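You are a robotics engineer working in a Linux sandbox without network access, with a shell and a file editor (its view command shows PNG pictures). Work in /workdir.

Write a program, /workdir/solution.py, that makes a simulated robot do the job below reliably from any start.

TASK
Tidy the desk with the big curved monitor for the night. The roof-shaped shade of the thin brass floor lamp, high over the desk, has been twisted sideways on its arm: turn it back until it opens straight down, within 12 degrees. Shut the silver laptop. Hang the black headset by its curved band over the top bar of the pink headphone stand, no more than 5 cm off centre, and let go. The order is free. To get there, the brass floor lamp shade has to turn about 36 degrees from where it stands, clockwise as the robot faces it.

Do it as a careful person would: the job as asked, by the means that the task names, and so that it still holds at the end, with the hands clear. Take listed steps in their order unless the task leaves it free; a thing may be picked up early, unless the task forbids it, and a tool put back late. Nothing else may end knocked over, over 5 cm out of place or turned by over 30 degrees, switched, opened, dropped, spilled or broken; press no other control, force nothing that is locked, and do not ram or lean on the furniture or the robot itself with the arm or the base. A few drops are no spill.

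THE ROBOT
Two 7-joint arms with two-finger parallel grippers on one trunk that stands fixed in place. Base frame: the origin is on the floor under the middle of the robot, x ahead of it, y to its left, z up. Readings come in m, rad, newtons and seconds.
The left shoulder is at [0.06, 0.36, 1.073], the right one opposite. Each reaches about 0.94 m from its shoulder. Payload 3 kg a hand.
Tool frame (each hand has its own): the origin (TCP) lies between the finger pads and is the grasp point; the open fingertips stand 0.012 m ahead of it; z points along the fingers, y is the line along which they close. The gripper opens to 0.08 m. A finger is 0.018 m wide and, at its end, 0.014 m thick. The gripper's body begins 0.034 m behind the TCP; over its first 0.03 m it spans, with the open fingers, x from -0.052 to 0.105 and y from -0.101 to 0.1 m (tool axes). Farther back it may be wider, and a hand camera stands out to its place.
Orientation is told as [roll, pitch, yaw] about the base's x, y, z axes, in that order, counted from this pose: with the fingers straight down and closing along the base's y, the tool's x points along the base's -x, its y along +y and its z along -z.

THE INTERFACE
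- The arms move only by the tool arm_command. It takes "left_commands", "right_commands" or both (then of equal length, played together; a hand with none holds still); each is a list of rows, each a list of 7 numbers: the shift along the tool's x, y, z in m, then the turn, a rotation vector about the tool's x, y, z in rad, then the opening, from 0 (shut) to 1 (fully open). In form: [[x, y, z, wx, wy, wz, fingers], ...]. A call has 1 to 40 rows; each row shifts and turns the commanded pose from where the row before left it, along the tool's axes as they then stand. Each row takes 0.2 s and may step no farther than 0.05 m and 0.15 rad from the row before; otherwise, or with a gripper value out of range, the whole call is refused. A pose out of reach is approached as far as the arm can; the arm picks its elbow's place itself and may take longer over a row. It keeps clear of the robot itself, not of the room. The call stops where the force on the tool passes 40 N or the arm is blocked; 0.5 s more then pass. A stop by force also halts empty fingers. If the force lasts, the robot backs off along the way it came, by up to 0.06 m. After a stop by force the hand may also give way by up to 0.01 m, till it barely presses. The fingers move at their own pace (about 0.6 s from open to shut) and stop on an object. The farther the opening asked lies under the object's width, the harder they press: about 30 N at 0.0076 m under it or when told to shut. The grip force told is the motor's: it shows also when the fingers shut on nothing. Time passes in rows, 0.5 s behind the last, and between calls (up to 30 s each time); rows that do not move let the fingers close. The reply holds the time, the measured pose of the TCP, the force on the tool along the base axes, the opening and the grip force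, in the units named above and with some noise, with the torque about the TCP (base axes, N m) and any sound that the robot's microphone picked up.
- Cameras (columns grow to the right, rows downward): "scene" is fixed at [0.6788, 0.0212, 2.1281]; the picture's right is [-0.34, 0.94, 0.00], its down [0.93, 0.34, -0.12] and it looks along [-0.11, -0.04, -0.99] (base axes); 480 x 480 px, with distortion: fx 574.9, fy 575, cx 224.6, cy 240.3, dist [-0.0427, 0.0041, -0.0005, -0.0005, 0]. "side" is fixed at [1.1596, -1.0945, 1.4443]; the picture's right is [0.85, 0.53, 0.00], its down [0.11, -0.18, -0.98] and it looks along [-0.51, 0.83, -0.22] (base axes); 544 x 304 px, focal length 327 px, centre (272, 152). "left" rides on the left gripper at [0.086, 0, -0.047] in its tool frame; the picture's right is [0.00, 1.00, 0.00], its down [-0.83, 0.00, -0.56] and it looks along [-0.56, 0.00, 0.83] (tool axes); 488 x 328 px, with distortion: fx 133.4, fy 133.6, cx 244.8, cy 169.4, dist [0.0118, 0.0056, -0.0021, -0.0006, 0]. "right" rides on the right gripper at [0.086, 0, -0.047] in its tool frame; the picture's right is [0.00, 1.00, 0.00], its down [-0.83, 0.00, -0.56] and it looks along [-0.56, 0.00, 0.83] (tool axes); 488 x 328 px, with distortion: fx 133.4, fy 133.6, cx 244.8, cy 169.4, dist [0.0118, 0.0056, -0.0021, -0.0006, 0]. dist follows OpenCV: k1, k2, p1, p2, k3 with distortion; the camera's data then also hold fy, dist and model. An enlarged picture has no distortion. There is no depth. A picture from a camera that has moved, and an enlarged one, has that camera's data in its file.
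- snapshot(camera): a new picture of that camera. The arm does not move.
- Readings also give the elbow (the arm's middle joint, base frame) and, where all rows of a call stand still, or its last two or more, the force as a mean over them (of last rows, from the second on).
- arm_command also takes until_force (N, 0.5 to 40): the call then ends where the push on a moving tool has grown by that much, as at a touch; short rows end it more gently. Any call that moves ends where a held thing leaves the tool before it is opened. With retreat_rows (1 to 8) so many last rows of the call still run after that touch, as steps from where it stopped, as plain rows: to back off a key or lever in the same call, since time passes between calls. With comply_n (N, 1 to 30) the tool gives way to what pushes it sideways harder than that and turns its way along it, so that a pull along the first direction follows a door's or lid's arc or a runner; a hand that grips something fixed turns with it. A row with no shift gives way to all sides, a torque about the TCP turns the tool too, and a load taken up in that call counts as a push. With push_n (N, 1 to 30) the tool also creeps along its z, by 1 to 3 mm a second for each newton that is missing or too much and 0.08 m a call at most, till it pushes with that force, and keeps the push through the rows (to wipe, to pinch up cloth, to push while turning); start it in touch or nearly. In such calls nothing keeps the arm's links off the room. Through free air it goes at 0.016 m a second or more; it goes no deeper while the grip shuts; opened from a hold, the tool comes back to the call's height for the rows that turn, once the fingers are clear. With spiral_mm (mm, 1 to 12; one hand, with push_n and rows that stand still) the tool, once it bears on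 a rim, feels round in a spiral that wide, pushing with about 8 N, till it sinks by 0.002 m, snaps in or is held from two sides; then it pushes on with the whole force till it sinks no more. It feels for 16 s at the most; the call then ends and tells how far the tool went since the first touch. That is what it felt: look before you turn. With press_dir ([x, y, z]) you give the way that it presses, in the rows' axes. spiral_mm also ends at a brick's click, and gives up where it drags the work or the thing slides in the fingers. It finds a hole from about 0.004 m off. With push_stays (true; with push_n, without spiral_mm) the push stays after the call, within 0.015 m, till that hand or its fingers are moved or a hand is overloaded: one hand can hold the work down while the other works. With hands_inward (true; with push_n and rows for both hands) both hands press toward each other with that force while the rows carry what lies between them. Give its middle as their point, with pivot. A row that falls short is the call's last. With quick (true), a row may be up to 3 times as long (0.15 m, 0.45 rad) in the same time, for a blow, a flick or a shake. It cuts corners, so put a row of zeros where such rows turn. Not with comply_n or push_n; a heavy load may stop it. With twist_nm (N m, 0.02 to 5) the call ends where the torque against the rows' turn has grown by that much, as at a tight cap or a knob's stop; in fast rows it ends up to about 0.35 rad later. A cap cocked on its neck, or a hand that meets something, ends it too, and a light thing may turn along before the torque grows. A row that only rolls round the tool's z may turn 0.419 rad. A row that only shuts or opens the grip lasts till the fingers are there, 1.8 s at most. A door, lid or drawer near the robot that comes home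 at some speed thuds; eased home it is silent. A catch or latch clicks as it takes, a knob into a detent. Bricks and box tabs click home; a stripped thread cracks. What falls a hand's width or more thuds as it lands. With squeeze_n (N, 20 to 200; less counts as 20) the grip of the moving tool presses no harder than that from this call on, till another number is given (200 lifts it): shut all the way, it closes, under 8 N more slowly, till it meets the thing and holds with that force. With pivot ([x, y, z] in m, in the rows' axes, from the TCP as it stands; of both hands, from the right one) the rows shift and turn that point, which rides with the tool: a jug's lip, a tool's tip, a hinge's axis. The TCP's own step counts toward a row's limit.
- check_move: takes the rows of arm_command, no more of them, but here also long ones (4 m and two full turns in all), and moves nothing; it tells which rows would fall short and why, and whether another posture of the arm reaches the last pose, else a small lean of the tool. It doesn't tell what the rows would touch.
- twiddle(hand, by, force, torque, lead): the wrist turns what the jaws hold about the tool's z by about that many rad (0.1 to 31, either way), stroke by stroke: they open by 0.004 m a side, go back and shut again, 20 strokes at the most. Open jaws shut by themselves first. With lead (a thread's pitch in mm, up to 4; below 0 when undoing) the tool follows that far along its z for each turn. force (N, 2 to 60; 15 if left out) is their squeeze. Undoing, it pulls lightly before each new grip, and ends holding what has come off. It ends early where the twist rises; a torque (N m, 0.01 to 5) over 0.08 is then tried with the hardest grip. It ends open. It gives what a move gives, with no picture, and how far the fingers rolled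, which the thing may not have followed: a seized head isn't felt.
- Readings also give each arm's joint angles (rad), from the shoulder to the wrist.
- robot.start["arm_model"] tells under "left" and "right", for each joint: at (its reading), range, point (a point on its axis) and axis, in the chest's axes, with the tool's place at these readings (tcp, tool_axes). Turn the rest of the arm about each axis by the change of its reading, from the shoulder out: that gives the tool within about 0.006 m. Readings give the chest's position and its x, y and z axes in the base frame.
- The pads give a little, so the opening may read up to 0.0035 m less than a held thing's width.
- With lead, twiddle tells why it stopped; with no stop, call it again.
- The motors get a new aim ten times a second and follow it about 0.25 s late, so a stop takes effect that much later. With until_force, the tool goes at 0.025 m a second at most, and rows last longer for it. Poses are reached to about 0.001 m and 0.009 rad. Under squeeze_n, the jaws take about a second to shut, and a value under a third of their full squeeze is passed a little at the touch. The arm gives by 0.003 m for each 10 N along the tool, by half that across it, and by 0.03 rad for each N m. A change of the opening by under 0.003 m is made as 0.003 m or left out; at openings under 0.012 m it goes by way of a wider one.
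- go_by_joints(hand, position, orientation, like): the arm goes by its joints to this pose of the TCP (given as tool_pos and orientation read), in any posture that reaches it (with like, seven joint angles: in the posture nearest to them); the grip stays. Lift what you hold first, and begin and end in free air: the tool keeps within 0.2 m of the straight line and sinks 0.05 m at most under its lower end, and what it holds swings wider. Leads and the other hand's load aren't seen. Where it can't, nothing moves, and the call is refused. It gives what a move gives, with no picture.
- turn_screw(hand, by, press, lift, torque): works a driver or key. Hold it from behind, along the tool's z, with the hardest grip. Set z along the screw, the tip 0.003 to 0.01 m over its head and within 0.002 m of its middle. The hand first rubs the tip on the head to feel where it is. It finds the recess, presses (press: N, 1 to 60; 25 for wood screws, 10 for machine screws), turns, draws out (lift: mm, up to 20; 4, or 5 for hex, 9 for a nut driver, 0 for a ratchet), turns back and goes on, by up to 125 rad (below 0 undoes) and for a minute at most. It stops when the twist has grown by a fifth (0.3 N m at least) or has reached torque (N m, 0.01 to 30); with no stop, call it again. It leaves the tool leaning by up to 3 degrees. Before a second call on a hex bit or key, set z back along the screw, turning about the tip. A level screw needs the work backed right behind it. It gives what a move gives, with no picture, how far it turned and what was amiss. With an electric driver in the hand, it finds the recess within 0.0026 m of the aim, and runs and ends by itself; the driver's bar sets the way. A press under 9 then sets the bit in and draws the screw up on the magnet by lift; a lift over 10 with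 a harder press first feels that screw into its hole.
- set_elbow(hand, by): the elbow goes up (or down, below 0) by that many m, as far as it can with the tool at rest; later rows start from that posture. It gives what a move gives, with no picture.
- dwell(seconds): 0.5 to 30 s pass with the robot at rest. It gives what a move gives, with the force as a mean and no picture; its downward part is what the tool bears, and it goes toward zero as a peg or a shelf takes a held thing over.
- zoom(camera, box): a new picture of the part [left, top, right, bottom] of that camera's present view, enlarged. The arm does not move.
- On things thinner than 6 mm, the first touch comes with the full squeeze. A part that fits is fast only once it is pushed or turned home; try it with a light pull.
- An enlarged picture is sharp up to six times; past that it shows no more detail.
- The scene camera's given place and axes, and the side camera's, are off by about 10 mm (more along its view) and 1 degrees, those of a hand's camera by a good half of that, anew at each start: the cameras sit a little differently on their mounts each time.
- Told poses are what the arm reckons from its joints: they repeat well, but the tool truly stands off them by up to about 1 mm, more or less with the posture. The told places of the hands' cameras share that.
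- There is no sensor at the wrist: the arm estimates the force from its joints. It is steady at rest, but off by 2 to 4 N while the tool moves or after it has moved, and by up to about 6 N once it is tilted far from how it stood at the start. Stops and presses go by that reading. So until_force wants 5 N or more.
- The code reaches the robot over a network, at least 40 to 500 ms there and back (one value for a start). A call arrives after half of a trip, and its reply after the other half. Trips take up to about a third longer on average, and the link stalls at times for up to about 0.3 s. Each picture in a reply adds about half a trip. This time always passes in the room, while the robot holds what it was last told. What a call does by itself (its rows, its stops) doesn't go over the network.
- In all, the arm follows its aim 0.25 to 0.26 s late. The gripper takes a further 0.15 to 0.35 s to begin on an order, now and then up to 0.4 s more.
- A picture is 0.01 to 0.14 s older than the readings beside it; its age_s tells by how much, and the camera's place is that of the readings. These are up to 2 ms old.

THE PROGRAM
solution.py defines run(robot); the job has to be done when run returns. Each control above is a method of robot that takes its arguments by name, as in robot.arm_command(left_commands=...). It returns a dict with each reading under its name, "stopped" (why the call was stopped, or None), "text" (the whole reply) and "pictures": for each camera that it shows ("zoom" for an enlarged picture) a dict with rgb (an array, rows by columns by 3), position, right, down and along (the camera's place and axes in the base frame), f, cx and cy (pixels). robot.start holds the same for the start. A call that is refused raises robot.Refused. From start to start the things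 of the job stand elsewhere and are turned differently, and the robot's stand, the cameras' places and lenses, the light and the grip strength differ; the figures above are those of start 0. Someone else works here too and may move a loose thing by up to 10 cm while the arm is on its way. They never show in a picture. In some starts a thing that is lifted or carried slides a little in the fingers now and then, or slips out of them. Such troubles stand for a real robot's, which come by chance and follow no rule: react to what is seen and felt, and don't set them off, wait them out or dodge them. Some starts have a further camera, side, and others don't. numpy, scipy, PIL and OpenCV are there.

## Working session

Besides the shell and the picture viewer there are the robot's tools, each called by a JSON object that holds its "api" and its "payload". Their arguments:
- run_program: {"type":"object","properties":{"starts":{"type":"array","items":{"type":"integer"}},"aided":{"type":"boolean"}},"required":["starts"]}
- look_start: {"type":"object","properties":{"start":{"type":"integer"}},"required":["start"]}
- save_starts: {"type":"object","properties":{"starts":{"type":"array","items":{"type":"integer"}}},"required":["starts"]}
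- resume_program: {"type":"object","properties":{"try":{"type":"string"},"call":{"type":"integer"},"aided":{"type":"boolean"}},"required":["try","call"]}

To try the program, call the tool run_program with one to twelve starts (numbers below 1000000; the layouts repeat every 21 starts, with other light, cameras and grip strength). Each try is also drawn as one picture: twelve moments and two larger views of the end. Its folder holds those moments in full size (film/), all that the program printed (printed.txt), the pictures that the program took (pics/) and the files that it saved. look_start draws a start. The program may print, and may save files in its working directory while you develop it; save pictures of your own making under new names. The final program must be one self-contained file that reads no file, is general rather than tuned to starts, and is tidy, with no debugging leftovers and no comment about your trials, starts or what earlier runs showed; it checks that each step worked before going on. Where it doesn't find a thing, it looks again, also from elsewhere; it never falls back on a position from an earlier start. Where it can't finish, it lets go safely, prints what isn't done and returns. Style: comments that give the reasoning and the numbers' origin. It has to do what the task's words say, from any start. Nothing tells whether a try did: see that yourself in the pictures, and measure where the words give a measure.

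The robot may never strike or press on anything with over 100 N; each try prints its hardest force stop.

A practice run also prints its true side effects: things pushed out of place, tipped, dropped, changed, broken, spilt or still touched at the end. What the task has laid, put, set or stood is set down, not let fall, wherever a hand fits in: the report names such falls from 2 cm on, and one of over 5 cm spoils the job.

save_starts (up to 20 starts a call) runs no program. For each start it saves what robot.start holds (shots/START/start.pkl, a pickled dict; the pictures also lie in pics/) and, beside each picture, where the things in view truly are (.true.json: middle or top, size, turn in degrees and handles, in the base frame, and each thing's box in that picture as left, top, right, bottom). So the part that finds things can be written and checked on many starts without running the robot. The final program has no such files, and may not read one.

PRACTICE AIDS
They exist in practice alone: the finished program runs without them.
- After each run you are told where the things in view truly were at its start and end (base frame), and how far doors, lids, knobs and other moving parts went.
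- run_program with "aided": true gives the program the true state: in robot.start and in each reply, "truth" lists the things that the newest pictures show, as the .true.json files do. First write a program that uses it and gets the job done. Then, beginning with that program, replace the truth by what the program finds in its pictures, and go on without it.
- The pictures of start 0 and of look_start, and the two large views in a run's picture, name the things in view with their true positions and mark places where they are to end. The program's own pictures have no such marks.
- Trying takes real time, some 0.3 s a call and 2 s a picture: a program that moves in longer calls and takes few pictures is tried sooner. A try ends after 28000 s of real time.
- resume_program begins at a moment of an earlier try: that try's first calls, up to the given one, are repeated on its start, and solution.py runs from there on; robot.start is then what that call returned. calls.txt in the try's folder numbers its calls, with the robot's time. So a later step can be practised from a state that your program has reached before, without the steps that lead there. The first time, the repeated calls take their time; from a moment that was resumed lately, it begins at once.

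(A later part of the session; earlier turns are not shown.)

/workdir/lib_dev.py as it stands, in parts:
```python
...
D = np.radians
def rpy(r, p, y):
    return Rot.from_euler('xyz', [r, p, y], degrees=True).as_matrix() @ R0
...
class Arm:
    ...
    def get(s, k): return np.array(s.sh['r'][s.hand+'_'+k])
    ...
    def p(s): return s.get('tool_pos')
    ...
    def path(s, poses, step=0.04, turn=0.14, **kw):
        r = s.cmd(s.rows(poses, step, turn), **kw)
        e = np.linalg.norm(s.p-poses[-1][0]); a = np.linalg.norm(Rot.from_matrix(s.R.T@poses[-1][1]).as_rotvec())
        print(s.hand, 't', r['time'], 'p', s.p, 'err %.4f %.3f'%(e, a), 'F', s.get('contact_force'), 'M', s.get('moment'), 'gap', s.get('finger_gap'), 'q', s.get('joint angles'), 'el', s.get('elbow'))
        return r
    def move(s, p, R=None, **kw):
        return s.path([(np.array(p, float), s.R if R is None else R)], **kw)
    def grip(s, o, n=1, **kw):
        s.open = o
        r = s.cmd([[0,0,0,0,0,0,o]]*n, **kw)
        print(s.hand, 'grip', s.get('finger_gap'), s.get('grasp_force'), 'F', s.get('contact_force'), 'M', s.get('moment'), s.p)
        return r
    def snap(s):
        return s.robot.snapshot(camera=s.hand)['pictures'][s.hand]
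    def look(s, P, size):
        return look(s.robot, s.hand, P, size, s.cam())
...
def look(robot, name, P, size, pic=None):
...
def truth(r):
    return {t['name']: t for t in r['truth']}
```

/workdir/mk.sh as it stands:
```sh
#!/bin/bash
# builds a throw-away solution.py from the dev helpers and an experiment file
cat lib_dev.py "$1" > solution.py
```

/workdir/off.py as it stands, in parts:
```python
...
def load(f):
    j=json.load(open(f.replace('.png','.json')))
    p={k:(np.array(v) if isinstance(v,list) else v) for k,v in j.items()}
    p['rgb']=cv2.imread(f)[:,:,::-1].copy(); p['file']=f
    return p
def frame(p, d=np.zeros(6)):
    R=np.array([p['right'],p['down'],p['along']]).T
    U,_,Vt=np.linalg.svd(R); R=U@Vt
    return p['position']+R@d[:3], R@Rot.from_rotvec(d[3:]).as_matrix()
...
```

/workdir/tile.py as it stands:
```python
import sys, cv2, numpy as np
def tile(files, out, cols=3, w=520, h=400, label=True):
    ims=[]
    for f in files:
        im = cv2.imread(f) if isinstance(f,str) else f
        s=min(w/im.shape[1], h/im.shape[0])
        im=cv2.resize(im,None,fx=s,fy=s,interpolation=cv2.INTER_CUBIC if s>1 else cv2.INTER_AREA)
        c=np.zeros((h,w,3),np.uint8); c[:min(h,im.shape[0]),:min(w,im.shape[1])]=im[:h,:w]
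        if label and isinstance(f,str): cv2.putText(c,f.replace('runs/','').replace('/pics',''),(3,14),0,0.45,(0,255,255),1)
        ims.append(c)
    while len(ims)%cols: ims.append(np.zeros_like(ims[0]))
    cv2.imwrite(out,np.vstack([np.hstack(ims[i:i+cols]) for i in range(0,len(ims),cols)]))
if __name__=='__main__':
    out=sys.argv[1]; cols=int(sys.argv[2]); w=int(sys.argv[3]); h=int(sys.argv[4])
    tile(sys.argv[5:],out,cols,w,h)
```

View /workdir/view/a.png

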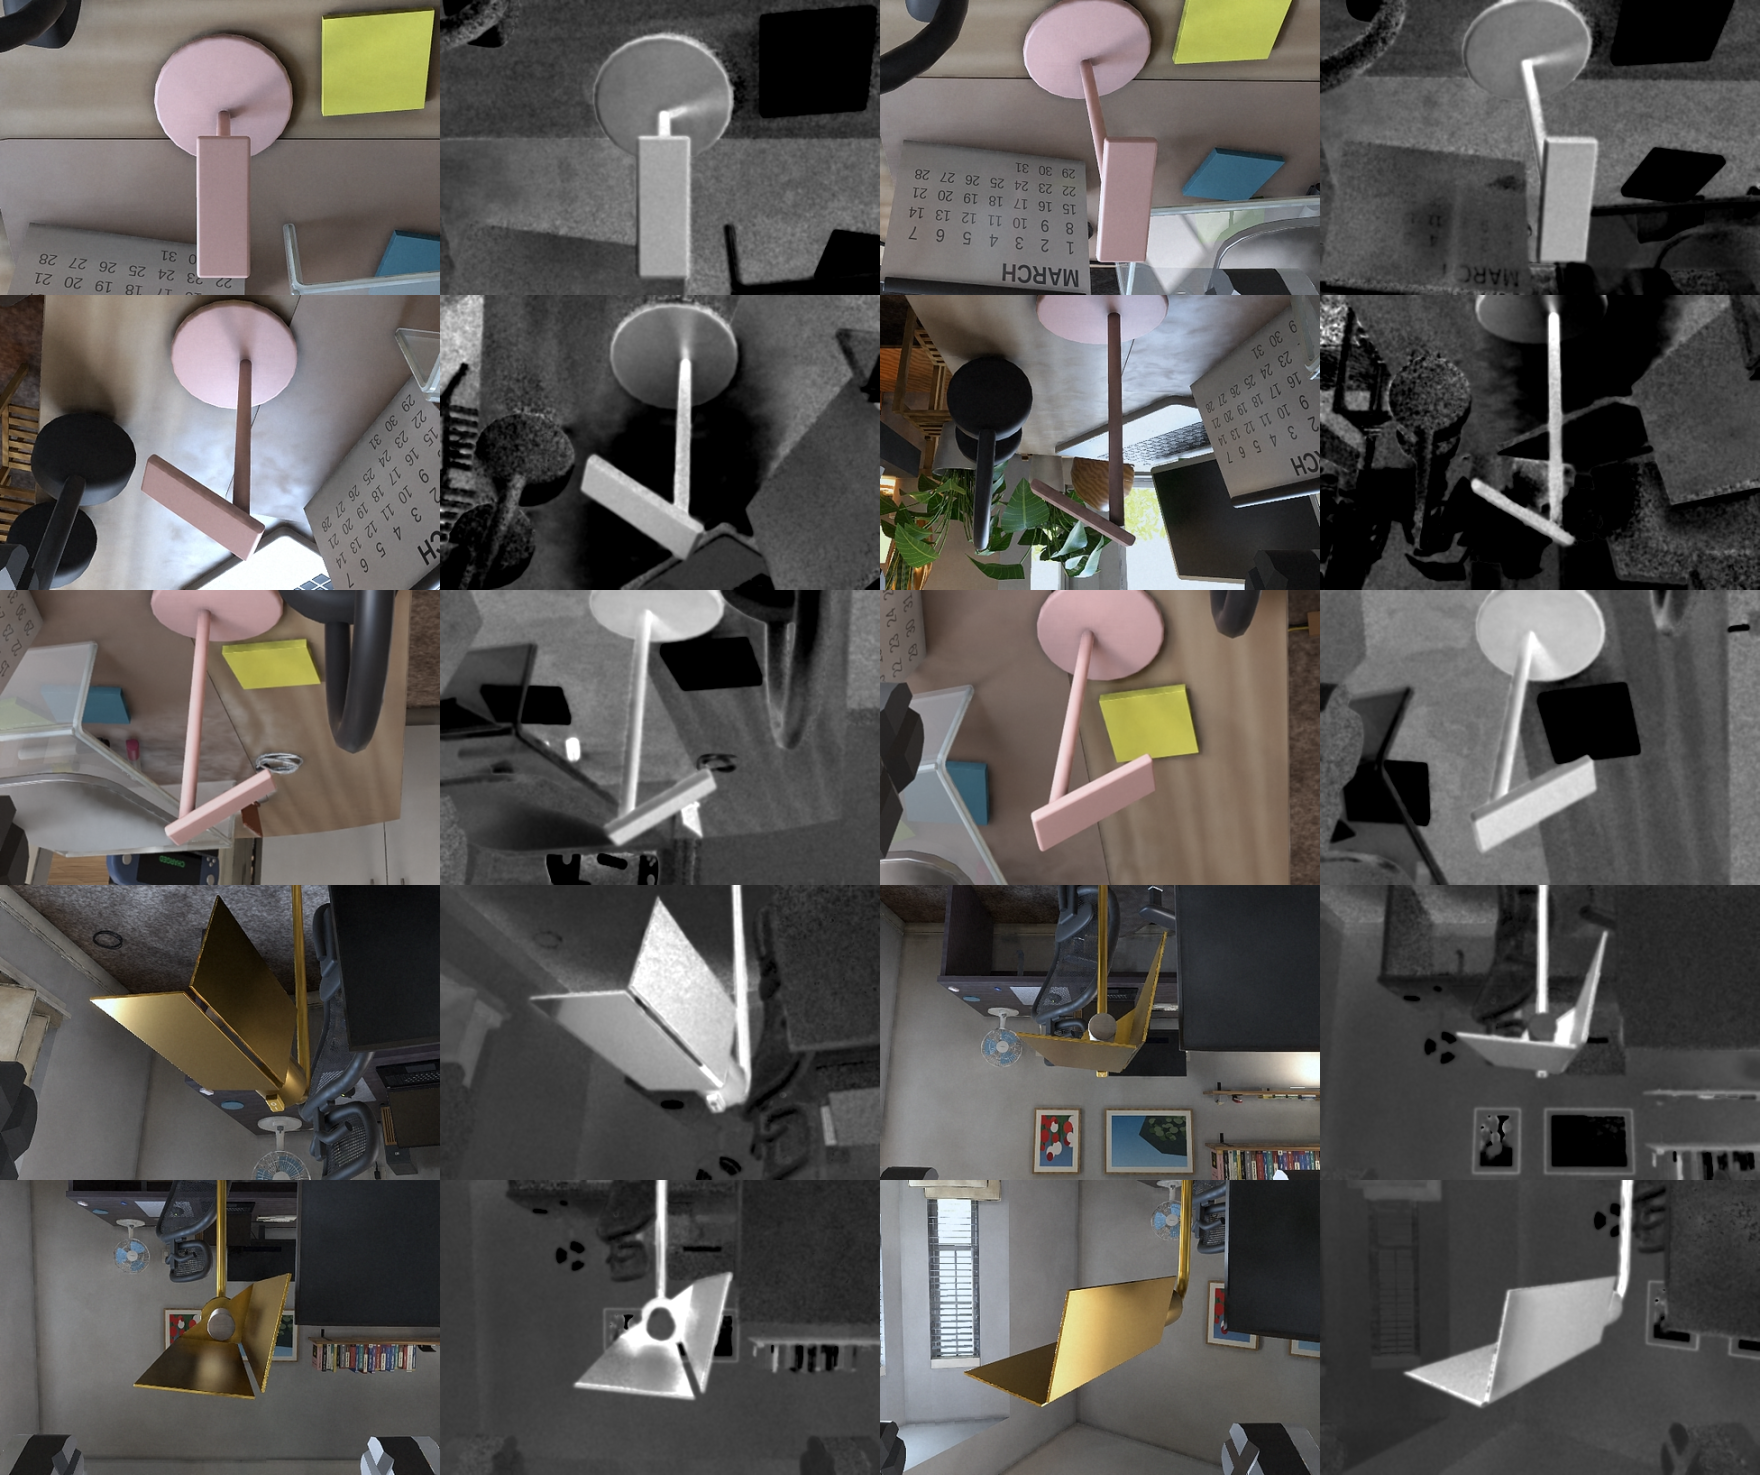

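```bash
cd /workdir; cat > fitdev.py <<'EOF'
from off import *
from tile import tile
from scipy.ndimage import map_coordinates
def rotm(v): return Rot.from_rotvec(v).as_matrix()
def ring(r,n=24):
    a=np.arange(n)*2*np.pi/n; return np.c_[r*np.cos(a),r*np.sin(a),np.zeros(n)]
def lathe(profile,n=24): return np.vstack([ring(r,n)+[0,0,z] for r,z in profile])
def box(x,y,z): return np.array([[a,b,c] for a in x for b in y for c in z],float)
def rbox(h,r):
    out=[]
    dirs=np.array([[1,0,0],[0,1,0],[0,0,1],[.707,.707,0],[.707,0,.707],[0,.707,.707],[.577,.577,.577]])
    for s in box([-1,1],[-1,1],[-1,1]): out.append(s*(np.array(h)-r+r*dirs))
    return np.vstack(out)
class V:
    def __init__(s,f,cam,ev):
        s.p=load(f) if isinstance(f,str) else f; s.cam=cam; s.c,s.R=frame(s.p)
        x=np.log(cv2.GaussianBlur(s.p['rgb'].astype(np.float32),(0,0),0.7)+8)
        s.x=x; s.e=ev(x[...,0],x[...,1],x[...,2])
    def proj(s,P,d):
        q=(P-s.c-s.R@d[:3])@(s.R@rotm(d[3:]))
        return s.p['f']*q[:,:2]/q[:,2:]+[s.p['cx']-OFF,s.p['cy']-OFF]
OFF=0.5
def outline(parts,v,d,step=4):
    uv=v.proj(np.vstack(parts),d); H,W=v.e.shape
    st=np.cumsum([0]+[len(p) for p in parts]); hulls=[]
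    for a,b in zip(st,st[1:]): hulls.append(a+cv2.convexHull(uv[a:b].astype(np.float32),returnPoints=False).ravel())
    I,J,T,N,K=[],[],[],[],[]
    for k,h in enumerate(hulls):
        nx=np.roll(h,-1); e=uv[nx]-uv[h]; L=np.linalg.norm(e,axis=1)+1e-9; c=np.r_[0,np.cumsum(L)]
        s=np.arange(step/2,min(c[-1],4000),step); i=np.searchsorted(c,s)-1
        I.append(h[i]);J.append(nx[i]);T.append((s-c[i])/L[i]);N.append(np.c_[e[i,1],-e[i,0]]/L[i,None]);K.append(np.full(len(i),k))
    I,J,T,N,K=map(np.concatenate,(I,J,T,N,K)); P=uv[I]*(1-T[:,None])+uv[J]*T[:,None]
    m=np.zeros((H,W),np.uint8)
    for h in hulls: cv2.fillConvexPoly(m,np.round(uv[h]*8).astype(np.int32),1,shift=3)
    ok=(P>3).all(1)&(P<[W-4,H-4]).all(1)
    o=np.round(P+2.5*N).astype(int).clip(0,[W-1,H-1]); ok&=m[o[:,1],o[:,0]]==0
    return I[ok],J[ok],T[ok],N[ok],P[ok]
def edges(v,P,N,reach,generic):
    s=np.arange(-reach-3,reach+3.1,0.5); Q=P[:,None]+s[None,:,None]*N[:,None]
    samp=lambda im:map_coordinates(im,[Q[...,1],Q[...,0]],order=1,mode='nearest')
    def diff(a):
        c=np.c_[np.zeros(len(a)),np.cumsum(a,1)]; i=np.arange(6,len(s)-6)
        return ((c[:,i]-c[:,i-3])-(c[:,i+4]-c[:,i+1]))/3
    g=diff(samp(v.e))
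    if generic: g=np.maximum(g,0)+generic*np.sqrt(sum(diff(samp(np.exp(v.x[...,k])/100))**2 for k in range(3)))
    so=s[6:-6]; k=(g*(1-0.5*(so/reach)**2)).argmax(1); return so[k],g[np.arange(len(k)),k]
def fit(items,x0,sig,mounts,reaches=(25,15,10,6,4,3,2,2),cams=('left','right'),msig=[.006]*3+[.01]*3):
    # items: (shape(x)->parts, views, min contrast, generic)
    n=len(x0); z=np.r_[x0,np.concatenate([mounts[c] for c in cams])]; z0=np.r_[x0,np.zeros(6*len(cams))]; S=np.r_[sig,list(msig)*len(cams)]
    md=lambda z,c: z[n+6*cams.index(c):n+6*cams.index(c)+6] if c in cams else mounts[c]
    for reach in reaches:
        obs=[]
        for shape,views,thr,gen in items:
            parts=shape(z[:n]); o=[]
            for v in views:
                I,J,T,N,P=outline(parts,v,md(z,v.cam))
                if len(I)==0: continue
                s,g=edges(v,P,N,reach,gen if reach<5 else 0); k=g>thr
                o.append((v,I[k],J[k],T[k,None],N[k],(P+s[:,None]*N)[k]))
            obs.append((shape,o))
        def res(z):
            out=[]
            for shape,o in obs:
                X=np.vstack(shape(z[:n]))
                for v,I,J,T,N,E in o:
                    uv=v.proj(X,md(z,v.cam)); out.append(((uv[I]*(1-T)+uv[J]*T-E)*N).sum(1))
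            return np.concatenate(out)
        sc=max(0.5,reach/4)
        r=least_squares(lambda z:np.r_[res(z)/sc,3*(z-z0)/S],z,loss='cauchy',x_scale=S,max_nfev=12); z=r.x
        print(reach,len(res(z)),np.median(np.abs(res(z))).round(2),end=' | ')
    print()
    for c in cams: mounts[c]=md(z,c)
    return z[:n]
def draw(shape,x,views,mounts,scale=1):
    ims=[]
    for v in views:
        im=cv2.resize(v.p['rgb'][:,:,::-1],None,fx=scale,fy=scale)
        for u in outline(shape(x),v,mounts[v.cam],4)[4]: cv2.circle(im,tuple(int(round(a)) for a in (u+.5)*scale-.5),0 if scale==1 else 1,(0,255,0),-1)
        ims.append(im)
    return ims
pink=lambda r,g,b:3*((r-g)-0.8*np.abs(g-b))
brass=lambda r,g,b:np.clip(np.minimum(g-b,3*(r-g)+0.2),0,0.7)
dark=lambda r,g,b:-np.clip((r+g+b)/3,3.4,5)
EOF
cat > m1.py <<'EOF'
from fitdev import *
import pickle
np.set_printoptions(precision=4,suppress=True,linewidth=200)
f=lambda i:'runs/003_start0/pics/%03d_zoom.png'%i
sv=[V(f(i),'left',pink) for i in (20,25,30,34)]+[V(f(i),'right',pink) for i in (52,56,51)]
lv=[V(f(i),'left',brass) for i in (6,10,13,17)]
hv=[V(f(i),'left',dark) for i in (21,26,31,35)]+[V(f(i),'right',dark) for i in (51,55)]
def stand(x):
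    px,py,pz,yaw,tilt,r,t,po,pr,bx,bz,sl,hl,hw,ht=x[:15]
    parts=[lathe([(r-.002,0),(r,.002),(r,t-.002),(r-.002,t)]), lathe([(pr,t),(pr,.168)],12)+[po,0,0], rbox([hl,hw,ht],.002)@rotm([0,-sl,0]).T+[bx,0,bz]]
    R=rotm([0,0,yaw])@rotm([0,tilt,0]); return [p@R.T+[px,py,pz] for p in parts]
def lamp(x):
    px,py,pz,yaw,ang,L,y0,z0,y1,z1,cr,cl,cx=x[15:28]
    parts=[]
    Rx=rotm([ang,0,0])
    for s in (-1,1):
        a,b=np.array([0,s*y0,z0]),np.array([0,s*y1,z1]); n=np.cross([1,0,0],b-a); n*=0.001/np.linalg.norm(n)
        parts.append(np.array([p+k*n+[dx,0,0] for p in(a,b) for k in(-1,1) for dx in(-L,0)])@Rx.T)
    parts.append(lathe([(cr,cx),(cr,cl)])[:,[2,0,1]])
    parts.append(np.array([[0,0,z0],[0,-y1,z1],[0,y1,z1]])@Rx.T)
    R=rotm([0,0,yaw]); return [p@R.T+[px,py,pz] for p in parts]
def headset(x):
    px,py,pz,yaw,lean,cr,cy,ct,rr,ba,bb,bz,tr=x[28:41]
    parts=[]
    prof=[(cr-rr+rr*np.cos(a),s*(ct-rr+rr*np.sin(a))) for s in(-1,1) for a in np.linspace(0,np.pi/2,4)]
    for s in(-1,1): parts.append(lathe(prof)[:,[0,2,1]]+[0,s*cy,cr])
    A=np.linspace(0,np.pi,13); rings=[]
    for a in A:
        n=np.array([0,bb*np.cos(a),ba*np.sin(a)]); n/=np.linalg.norm(n); c=np.array([0,ba*np.cos(a),bz+bb*np.sin(a)])
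        q=ring(tr,12); rings.append(c+q[:,:1]*[1,0,0]+q[:,1:2]*n)
    rings=[rings[0]-[0,0,bz-2*cr+.005]]+rings+[rings[-1]-[0,0,bz-2*cr+.005]]
    parts+=[np.vstack(r) for r in zip(rings,rings[1:])]
    R=rotm([0,0,yaw])@rotm([0,lean,0]); return [p@R.T+[px,py,pz] for p in parts]
x=np.array([.528,.22,.721,0,0,.052,.009,.012,.005,-.01,.165,.5,.04,.014,.003,  .802,.06,1.31,0,-.628,.18,.002,.035,.052,-.012,.026,.07,.0,  .417,.048,.72,-.157,0,.042,.07,.015,.008,.07,.075,.10,.009])
sig=np.array([.01,.01,.002,.05,.02]+[.005]*6+[.2]+[.005]*3+[.002,.002,.002,.01,.02]+[.01]*8+[.01,.01,.002,.05,.02]+[.005]*8)
mounts={'left':np.zeros(6),'right':np.zeros(6)}
items=[(stand,sv,.1,.5),(lamp,lv,.15,0),(headset,hv,.2,0)]
x=fit(items,x,sig,mounts,reaches=(25,20,15,15,10,10,6,6,4,4,3,3,2,2))
print('stand px,py,pz,yaw,tilt,r,t,po,pr,bx,bz,sl,hl,hw,ht',x[:15]);print('lamp px,py,pz,yaw,ang,L,y0,z0,y1,z1,cr,cl,cx',x[15:28]);print('hs px,py,pz,yaw,lean,cr,cy,ct,rr,ba,bb,bz,tr',x[28:]);print(mounts)
pickle.dump((x,mounts),open('m1.pkl','wb'))
tile(sum([draw(s,x,v,mounts) for s,v,_,_ in items],[]),'view/a.png',4,488,327)
EOF
time python3 m1.py
```

```text
25 3488 1.34 | 20 3582 1.07 | 15 3566 0.93 | 15 3562 0.98 | 10 3517 0.7 | 10 3500 0.57 | 6 3434 0.47 | 6 3420 0.48 | 4 3392 0.35 | 4 3373 0.36 | 3 3307 0.32 | 3 3313 0.41 | 2 3257 0.05 | 2 3259 0.04 | 
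stand px,py,pz,yaw,tilt,r,t,po,pr,bx,bz,sl,hl,hw,ht [ 0.5291  0.2197  0.721   0.0023 -0.0208  0.052   0.0093  0.0066  0.0016 -0.0137  0.1614  0.4888  0.0376  0.014   0.0036]
lamp px,py,pz,yaw,ang,L,y0,z0,y1,z1,cr,cl,cx [ 0.7971  0.0592  1.3101 -0.004  -0.6295  0.1908  0.0025  0.0361  0.0543 -0.0105  0.0234  0.0764  0.0007]
hs px,py,pz,yaw,lean,cr,cy,ct,rr,ba,bb,bz,tr [ 0.4159  0.0473  0.7199 -0.1648  0.0029  0.0419  0.0651  0.0169  0.0097  0.077   0.0813  0.0955  0.0075]
{'left': array([-0.0015,  0.0004,  0.0054, -0.004 ,  0.0041, -0.0074]), 'right': array([ 0.0011, -0.0003,  0.0015, -0.0016,  0.0178, -0.0072])}
real	0m13.495s
user	0m23.354s
sys	0m0.157s
```

View /workdir/view/a.png

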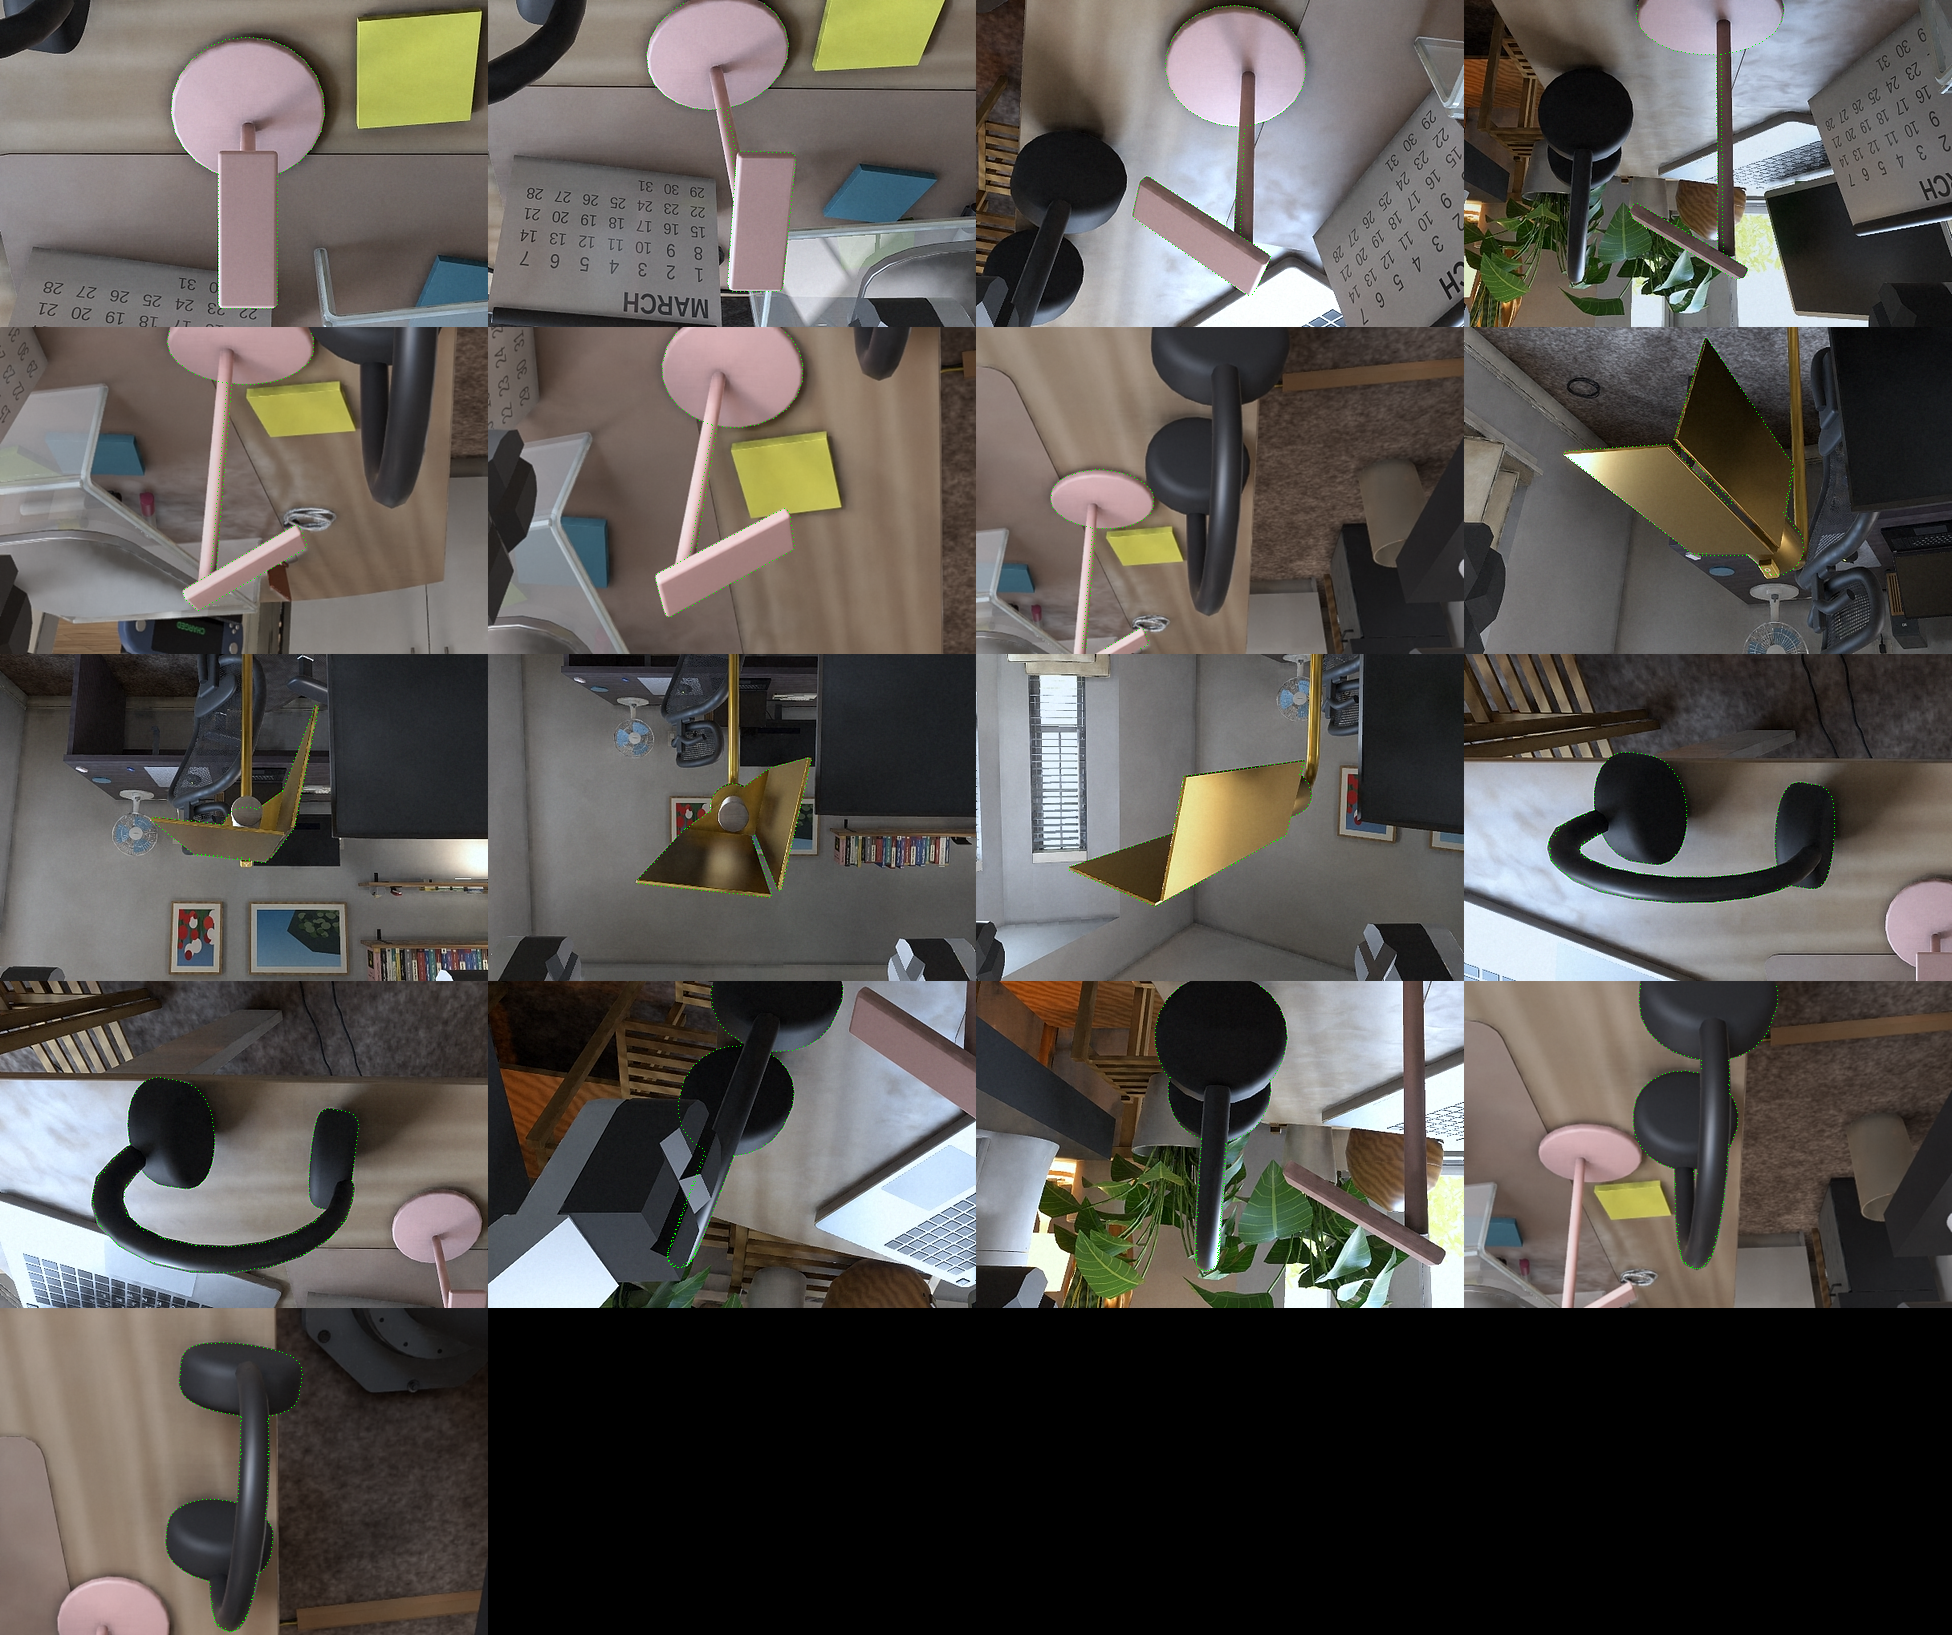

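```bash
cd /workdir; cat > e2.py <<'EOF'
def show(r):
    for t in r.get('truth',[]):
        if t['name'] in ('headset','headphone stand','sticky note pad'): print('   ',t['name'],t['centre'],t['yaw'],t['tilt'],t['foot_top_z'])
def run(robot):
    sh = {'r': robot.start}
    L, Rr = Arm(robot,'left',sh), Arm(robot,'right',sh)
    T=truth(robot.start); c=np.array(T['headset']['centre']); yaw=T['headset']['yaw']; st=np.array(T['headphone stand']['centre'])
    yaw=(yaw+45)%180-45
    u=np.array([-np.sin(D(yaw)),np.cos(D(yaw)),0])
    g=np.array([c[0],c[1],0.72+0.1775-0.009])-0.035*u
    Rr.move([0.33,-0.35,1.35], rpy(0,0,0))
    L.move(g+[0,0,0.10], rpy(0,0,yaw-90)); L.snap()
    L.move(g,step=0.02); L.snap()
    L.grip(0,squeeze_n=40); show(robot.snapshot(camera='left'))
    L.move(g+[0,0,0.035],step=0.01); r=robot.dwell(seconds=1); print(r['left_contact_force'],r['left_moment']); show(robot.snapshot(camera='left'))
    z=g[2]+0.035
    L.path([([st[0]-0.09,g[1],z],rpy(0,0,-90)),([st[0]-0.09,st[1]-0.035,z],rpy(0,0,-90)),([st[0]+0.007,st[1]-0.035,z],rpy(0,0,-90))],step=0.02)
    show(robot.snapshot(camera='left')); L.look([st[0],st[1],0.86],0.15)
    look(robot,'side',st,0.25)
    r=robot.dwell(seconds=1); print(r['left_contact_force'],r['left_moment'])
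    for k in range(8):
        L.move(L.p-[0,0,0.004 if k<4 else 0.002]); r=robot.dwell(seconds=0.5); print('     ',r['left_contact_force'],r['left_moment']); show(r)
        if r['left_contact_force'][2]>3: break
    look(robot,'side',st,0.25)
    L.grip(0.4); show(robot.snapshot(camera='left'))
    L.grip(0.8); L.move(L.p+[0,0,0.08],step=0.02)
    for k in range(4):
        show(robot.snapshot(camera='left')); robot.dwell(seconds=20)
    look(robot,'side',st,0.25); L.look([st[0],st[1],0.84],0.2)
EOF
./mk.sh e2.py
```

```text
(no output)
```

{"api": "run_program", "payload": {"starts": [0], "aided": true}}

```text
start 0: the program ran to its end; ended at 128 s after 46 calls; force stops 0; side effects: headset tipped; headset on the floor; picture: runs/004_start0/film.png
truly, at the start (base frame, m): brass floor lamp shade middle [0.711, 0.067, 1.32], turned to -36.0 degrees (shut -40.0, open 40.0); silver laptop lid middle [0.785, -0.242, 0.844], turned to 104.1 degrees (shut 0.0, open 130.0); headset middle [0.417, 0.048, 0.813], turned -9.0 degrees; headphone stand middle [0.528, 0.22, 0.812], turned -90.0 degrees
truly, at the end (base frame, m): brass floor lamp shade middle [0.711, 0.067, 1.32], turned to -36.0 degrees (shut -40.0, open 40.0); silver laptop lid middle [0.785, -0.242, 0.844], turned to 104.1 degrees (shut 0.0, open 130.0); headset middle [0.006, 0.264, 0.061], turned -135.0 degrees; headphone stand middle [0.528, 0.22, 0.812], turned -90.0 degrees; desk calendar middle [0.7, 0.14, 0.79], turned -100.0 degrees; sticky note pad middle [0.5, 0.33, 0.724], turned -175.0 degrees; sticky note pad middle [0.7, 0.4, 0.726], turned 170.0 degrees; coiled charging lead middle [0.825, 0.225, 0.728], turned -92.0 degrees; curved monitor middle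 [0.735, 0.494, 1.06], turned -79.0 degrees; desk mat middle [0.735, 0.402, 0.721], turned 180.0 degrees; display lead middle [0.88, 0.266, 0.788]; monitor riser middle [0.735, 0.485, 0.764], turned -172.0 degrees; sticky note pad middle [0.79, 0.43, 0.726], turned -160.0 degrees
truly, parts that move: brass floor lamp shade turns from -40 (shut) to 40 (open) degrees: -36 at the start, -36 to -36 on the way, -36 at the end; silver laptop lid turns from 0 (shut) to 130 (open) degrees: 104.1 at the start, 104.1 to 104.1 on the way, 104.1 at the end
 0 [0.722, 0.73]
    sticky note pad [0.79, 0.43, 0.726] -160.0 0 [0.722, 0.73]
left t 36.4 p [0.5356 0.1855 0.9015] err 0.0017 0.002 F [-2.2 -0.4  0.3] M [ 0.01 -0.15  0.13] gap 0.0157 q [ 0.579  0.152 -0.223  2.374  0.049  0.62  -1.25 ] el [0.177  0.3059 1.3732]
      [-2.1, -0.7, 0.6] [0.01, -0.15, 0.13]
    headset [0.535, 0.221, 0.826] 0.0 0 [0.732, 0.919]
    headphone stand [0.528, 0.22, 0.812] -90.0 1 [0.72, 0.904]
    sticky note pad [0.5, 0.33, 0.724] -175.0 0 [0.72, 0.728]
    sticky note pad [0.7, 0.4, 0.726] 170.0 0 [0.722, 0.73]
    sticky note pad [0.79, 0.43, 0.726] -160.0 0 [0.722, 0.73]
left grip 0.0319 0.1 F [-1.7 -0.2 -0.9] M [ 0.01 -0.23  0.08] [0.5352 0.1856 0.9015]
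    headset [0.531, 0.22, 0.823] 0.0 3 [0.728, 0.918]
    headphone stand [0.528, 0.22, 0.812] -90.0 1 [0.72, 0.904]
    sticky note pad [0.5, 0.33, 0.724] -175.0 0 [0.72, 0.728]
    sticky note pad [0.7, 0.4, 0.726] 170.0 0 [0.722, 0.73]
    sticky note pad [0.79, 0.43, 0.726] -160.0 0 [0.722, 0.73]
left grip 0.0638 0.0 F [-1.9 -0.3 -0.6] M [ 0.01 -0.24  0.07] [0.5351 0.1856 0.9014]
left t 42.9 p [0.5352 0.1859 0.9798] err 0.0016 0.000 F [ 1.1  0.7 -1.3] M [-0.05  0.1   0.06] gap 0.0638 q [ 0.572 -0.003 -0.22   2.327 -0.005  0.819 -1.215] el [0.136  0.3319 1.3889]
    headset [0.159, 0.232, 0.127] 167.0 130 [0.011, 0.244]
    headphone stand [0.528, 0.22, 0.812] -90.0 1 [0.72, 0.904]
    sticky note pad [0.5, 0.33, 0.724] -175.0 0 [0.72, 0.728]
    sticky note pad [0.7, 0.4, 0.726] 170.0 0 [0.722, 0.73]
    sticky note pad [0.79, 0.43, 0.726] -160.0 0 [0.722, 0.73]
    headset [0.006, 0.264, 0.061] -135.0 91 [-0.004, 0.126]
    headphone stand [0.528, 0.22, 0.812] -90.0 1 [0.72, 0.904]
    sticky note pad [0.5, 0.33, 0.724] -175.0 0 [0.72, 0.728]
    sticky note pad [0.7, 0.4, 0.726] 170.0 0 [0.722, 0.73]
    sticky note pad [0.79, 0.43, 0.726] -160.0 0 [0.722, 0.73]
    headset [0.006, 0.264, 0.061] -135.0 91 [-0.004, 0.126]
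    headphone stand [0.528, 0.22, 0.812] -90.0 1 [0.72, 0.904]
    sticky note pad [0.5, 0.33, 0.724] -175.0 0 [0.72, 0.728]
    sticky note pad [0.7, 0.4, 0.726] 170.0 0 [0.722, 0.73]
    sticky note pad [0.79, 0.43, 0.726] -160.0 0 [0.722, 0.73]
    headset [0.006, 0.264, 0.061] -135.0 91 [-0.004, 0.126]
    headphone stand [0.528, 0.22, 0.812] -90.0 1 [0.72, 0.904]
    sticky note pad [0.5, 0.33, 0.724] -175.0 0 [0.72, 0.728]
    sticky note pad [0.7, 0.4, 0.726] 170.0 0 [0.722, 0.73]
    sticky note pad [0.79, 0.43, 0.726] -160.0 0 [0.722, 0.73]
```

```bash
cd /workdir; grep -v -e sticky -e 'headphone stand' runs/004_start0/printed.txt | cut -c1-130; cat runs/004_start0/calls.txt | tr '\n' ';'; python3 tile.py view/a.png 4 488 328 $(ls runs/004_start0/pics/*.png | sed -n 5,20p)
```

```text
right t 1.9 p [ 0.3299 -0.3495  1.3497] err 0.0006 0.001 F [0.4 0.  1.3] M [ 0.08  0.24 -0.01] gap 0.0801 q [ 0.469 -0.787 -0.208 
left t 5.2 p [0.411  0.0133 0.9882] err 0.0006 0.006 F [-0.7 -0.6  0.5] M [-0.01 -0.06  0.1 ] gap 0.0801 q [ 7.400e-01 -5.100e-02 
 -9.550e-01] el [0.107  0.3132 1.393 ]
left t 7.2 p [0.4111 0.0132 0.8888] err 0.0006 0.004 F [-0.1 -0.4  0. ] M [-0.1   0.11  0.17] gap 0.0801 q [ 0.73   0.148  0.049  
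left grip 0.0157 30.1 F [-0.6 -0.2  0.9] M [0.22 0.02 0.04] [0.4116 0.0136 0.8889]
    headset [0.417, 0.048, 0.813] -9.0 0 [0.72, 0.906]
left t 11.4 p [0.411  0.0134 0.9233] err 0.0006 0.002 F [-1.5 -0.3 -3. ] M [-0.02  0.01  0.04] gap 0.0157 q [ 0.723  0.07   0.056 
[-1.2, -0.2, -3.1] [-0.02, 0.01, 0.02]
    headset [0.417, 0.048, 0.847] -9.0 0 [0.754, 0.941]
left t 17.4 p [0.5361 0.1857 0.924 ] err 0.0014 0.003 F [-0.8 -1.4 -3.3] M [-0.07  0.    0.02] gap 0.0157 q [ 0.492  0.103 -0.14  
    headset [0.536, 0.221, 0.848] 0.0 0 [0.755, 0.941]
[-0.5, -1.8, -3.3] [-0.04, 0.03, 0.0]
left t 21.2 p [0.5359 0.1854 0.9201] err 0.0004 0.000 F [-0.3  1.  -2.7] M [-0.38  0.08 -0.01] gap 0.0157 q [ 0.492  0.11  -0.138 
      [-0.1, 1.2, -2.7] [-0.41, 0.1, 0.0]
    headset [0.536, 0.221, 0.844] 0.0 0 [0.751, 0.937]
left t 23.4 p [0.5357 0.1856 0.9159] err 0.0003 0.000 F [-0.2  1.2 -2.8] M [-0.21  0.26  0.21] gap 0.0157 q [ 0.49   0.12  -0.138 
      [-0.2, 1.0, -2.8] [-0.19, 0.26, 0.21]
    headset [0.536, 0.221, 0.84] 0.0 0 [0.747, 0.933]
left t 25.5 p [0.5359 0.1854 0.9116] err 0.0004 0.000 F [-1.4  0.5 -2.9] M [-0.23 -0.12  0.14] gap 0.0157 q [ 0.49   0.129 -0.136 
      [-1.6, 0.3, -3.2] [-0.2, -0.14, 0.14]
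    headset [0.536, 0.221, 0.836] 0.0 0 [0.743, 0.929]
left t 27.7 p [0.5362 0.1854 0.9079] err 0.0004 0.000 F [-0.3 -1.2 -4.2] M [ 0.   -0.05  0.14] gap 0.0157 q [ 0.489  0.138 -0.136 
      [-0.2, -1.1, -4.3] [-0.02, -0.04, 0.16]
    headset [0.536, 0.221, 0.832] 0.0 0 [0.739, 0.925]
left t 29.9 p [0.5359 0.1854 0.9062] err 0.0004 0.000 F [ 1.  -1.8 -3.7] M [-0.04  0.08  0.03] gap 0.0157 q [ 0.489  0.141 -0.134 
      [0.7, -1.8, -3.6] [-0.02, 0.06, 0.05]
    headset [0.536, 0.221, 0.83] 0.0 0 [0.737, 0.923]
left t 32.1 p [0.5353 0.1855 0.9038] err 0.0007 0.000 F [ 0.5 -1.3 -2.2] M [0.09 0.07 0.06] gap 0.0157 q [ 0.579  0.147 -0.223  2.
      [0.3, -1.8, -2.6] [0.16, 0.09, 0.09]
    headset [0.536, 0.221, 0.828] 0.0 0 [0.735, 0.921]
left t 34.2 p [0.5355 0.1857 0.9018] err 0.0003 0.000 F [-1.3 -0.6 -3.4] M [-0.04 -0.14  0.1 ] gap 0.0157 q [ 0.578  0.152 -0.222 
      [-1.3, -0.7, -3.1] [-0.06, -0.13, 0.09]
    headset [0.536, 0.221, 0.826] 0.0 0 [0.733, 0.919]
left t 36.4 p [0.5356 0.1855 0.9015] err 0.0017 0.002 F [-2.2 -0.4  0.3] M [ 0.01 -0.15  0.13] gap 0.0157 q [ 0.579  0.152 -0.223 
      [-2.1, -0.7, 0.6] [0.01, -0.15, 0.13]
    headset [0.535, 0.221, 0.826] 0.0 0 [0.732, 0.919]
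left grip 0.0319 0.1 F [-1.7 -0.2 -0.9] M [ 0.01 -0.23  0.08] [0.5352 0.1856 0.9015]
    headset [0.531, 0.22, 0.823] 0.0 3 [0.728, 0.918]
left grip 0.0638 0.0 F [-1.9 -0.3 -0.6] M [ 0.01 -0.24  0.07] [0.5351 0.1856 0.9014]
left t 42.9 p [0.5352 0.1859 0.9798] err 0.0016 0.000 F [ 1.1  0.7 -1.3] M [-0.05  0.1   0.06] gap 0.0638 q [ 0.572 -0.003 -0.22  
    headset [0.159, 0.232, 0.127] 167.0 130 [0.011, 0.244]
    headset [0.006, 0.264, 0.061] -135.0 91 [-0.004, 0.126]
    headset [0.006, 0.264, 0.061] -135.0 91 [-0.004, 0.126]
    headset [0.006, 0.264, 0.061] -135.0 91 [-0.004, 0.126]
1 1.9 s arm_command;2 5.2 s arm_command;3 5.4 s snapshot;4 7.2 s arm_command;5 7.5 s snapshot;6 9.5 s arm_command;7 9.8 s snapshot;8 11.4 s arm_command;9 13.2 s dwell;10 13.4 s snapshot;11 17.4 s arm_command;12 17.7 s snapshot;13 18.0 s zoom;14 18.4 s zoom;15 20.2 s dwell;16 21.2 s arm_command;17 22.4 s dwell;18 23.4 s arm_command;19 24.6 s dwell;20 25.5 s arm_command;21 26.8 s dwell;22 27.7 s arm_command;23 29.0 s dwell;24 29.9 s arm_command;25 31.2 s dwell;26 32.1 s arm_command;27 33.3 s dwell;28 34.2 s arm_command;29 35.5 s dwell;30 36.4 s arm_command;31 37.7 s dwell;32 37.9 s zoom;33 39.8 s arm_command;34 40.0 s snapshot;35 41.4 s arm_command;36 42.9 s arm_command;37 43.1 s snapshot;38 64.0 s dwell;39 64.2 s snapshot;40 85.1 s dwell;41 85.3 s snapshot;42 106.1 s dwell;43 106.4 s snapshot;44 127.2 s dwell;45 127.4 s zoom;46 127.8 s zoom;
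```

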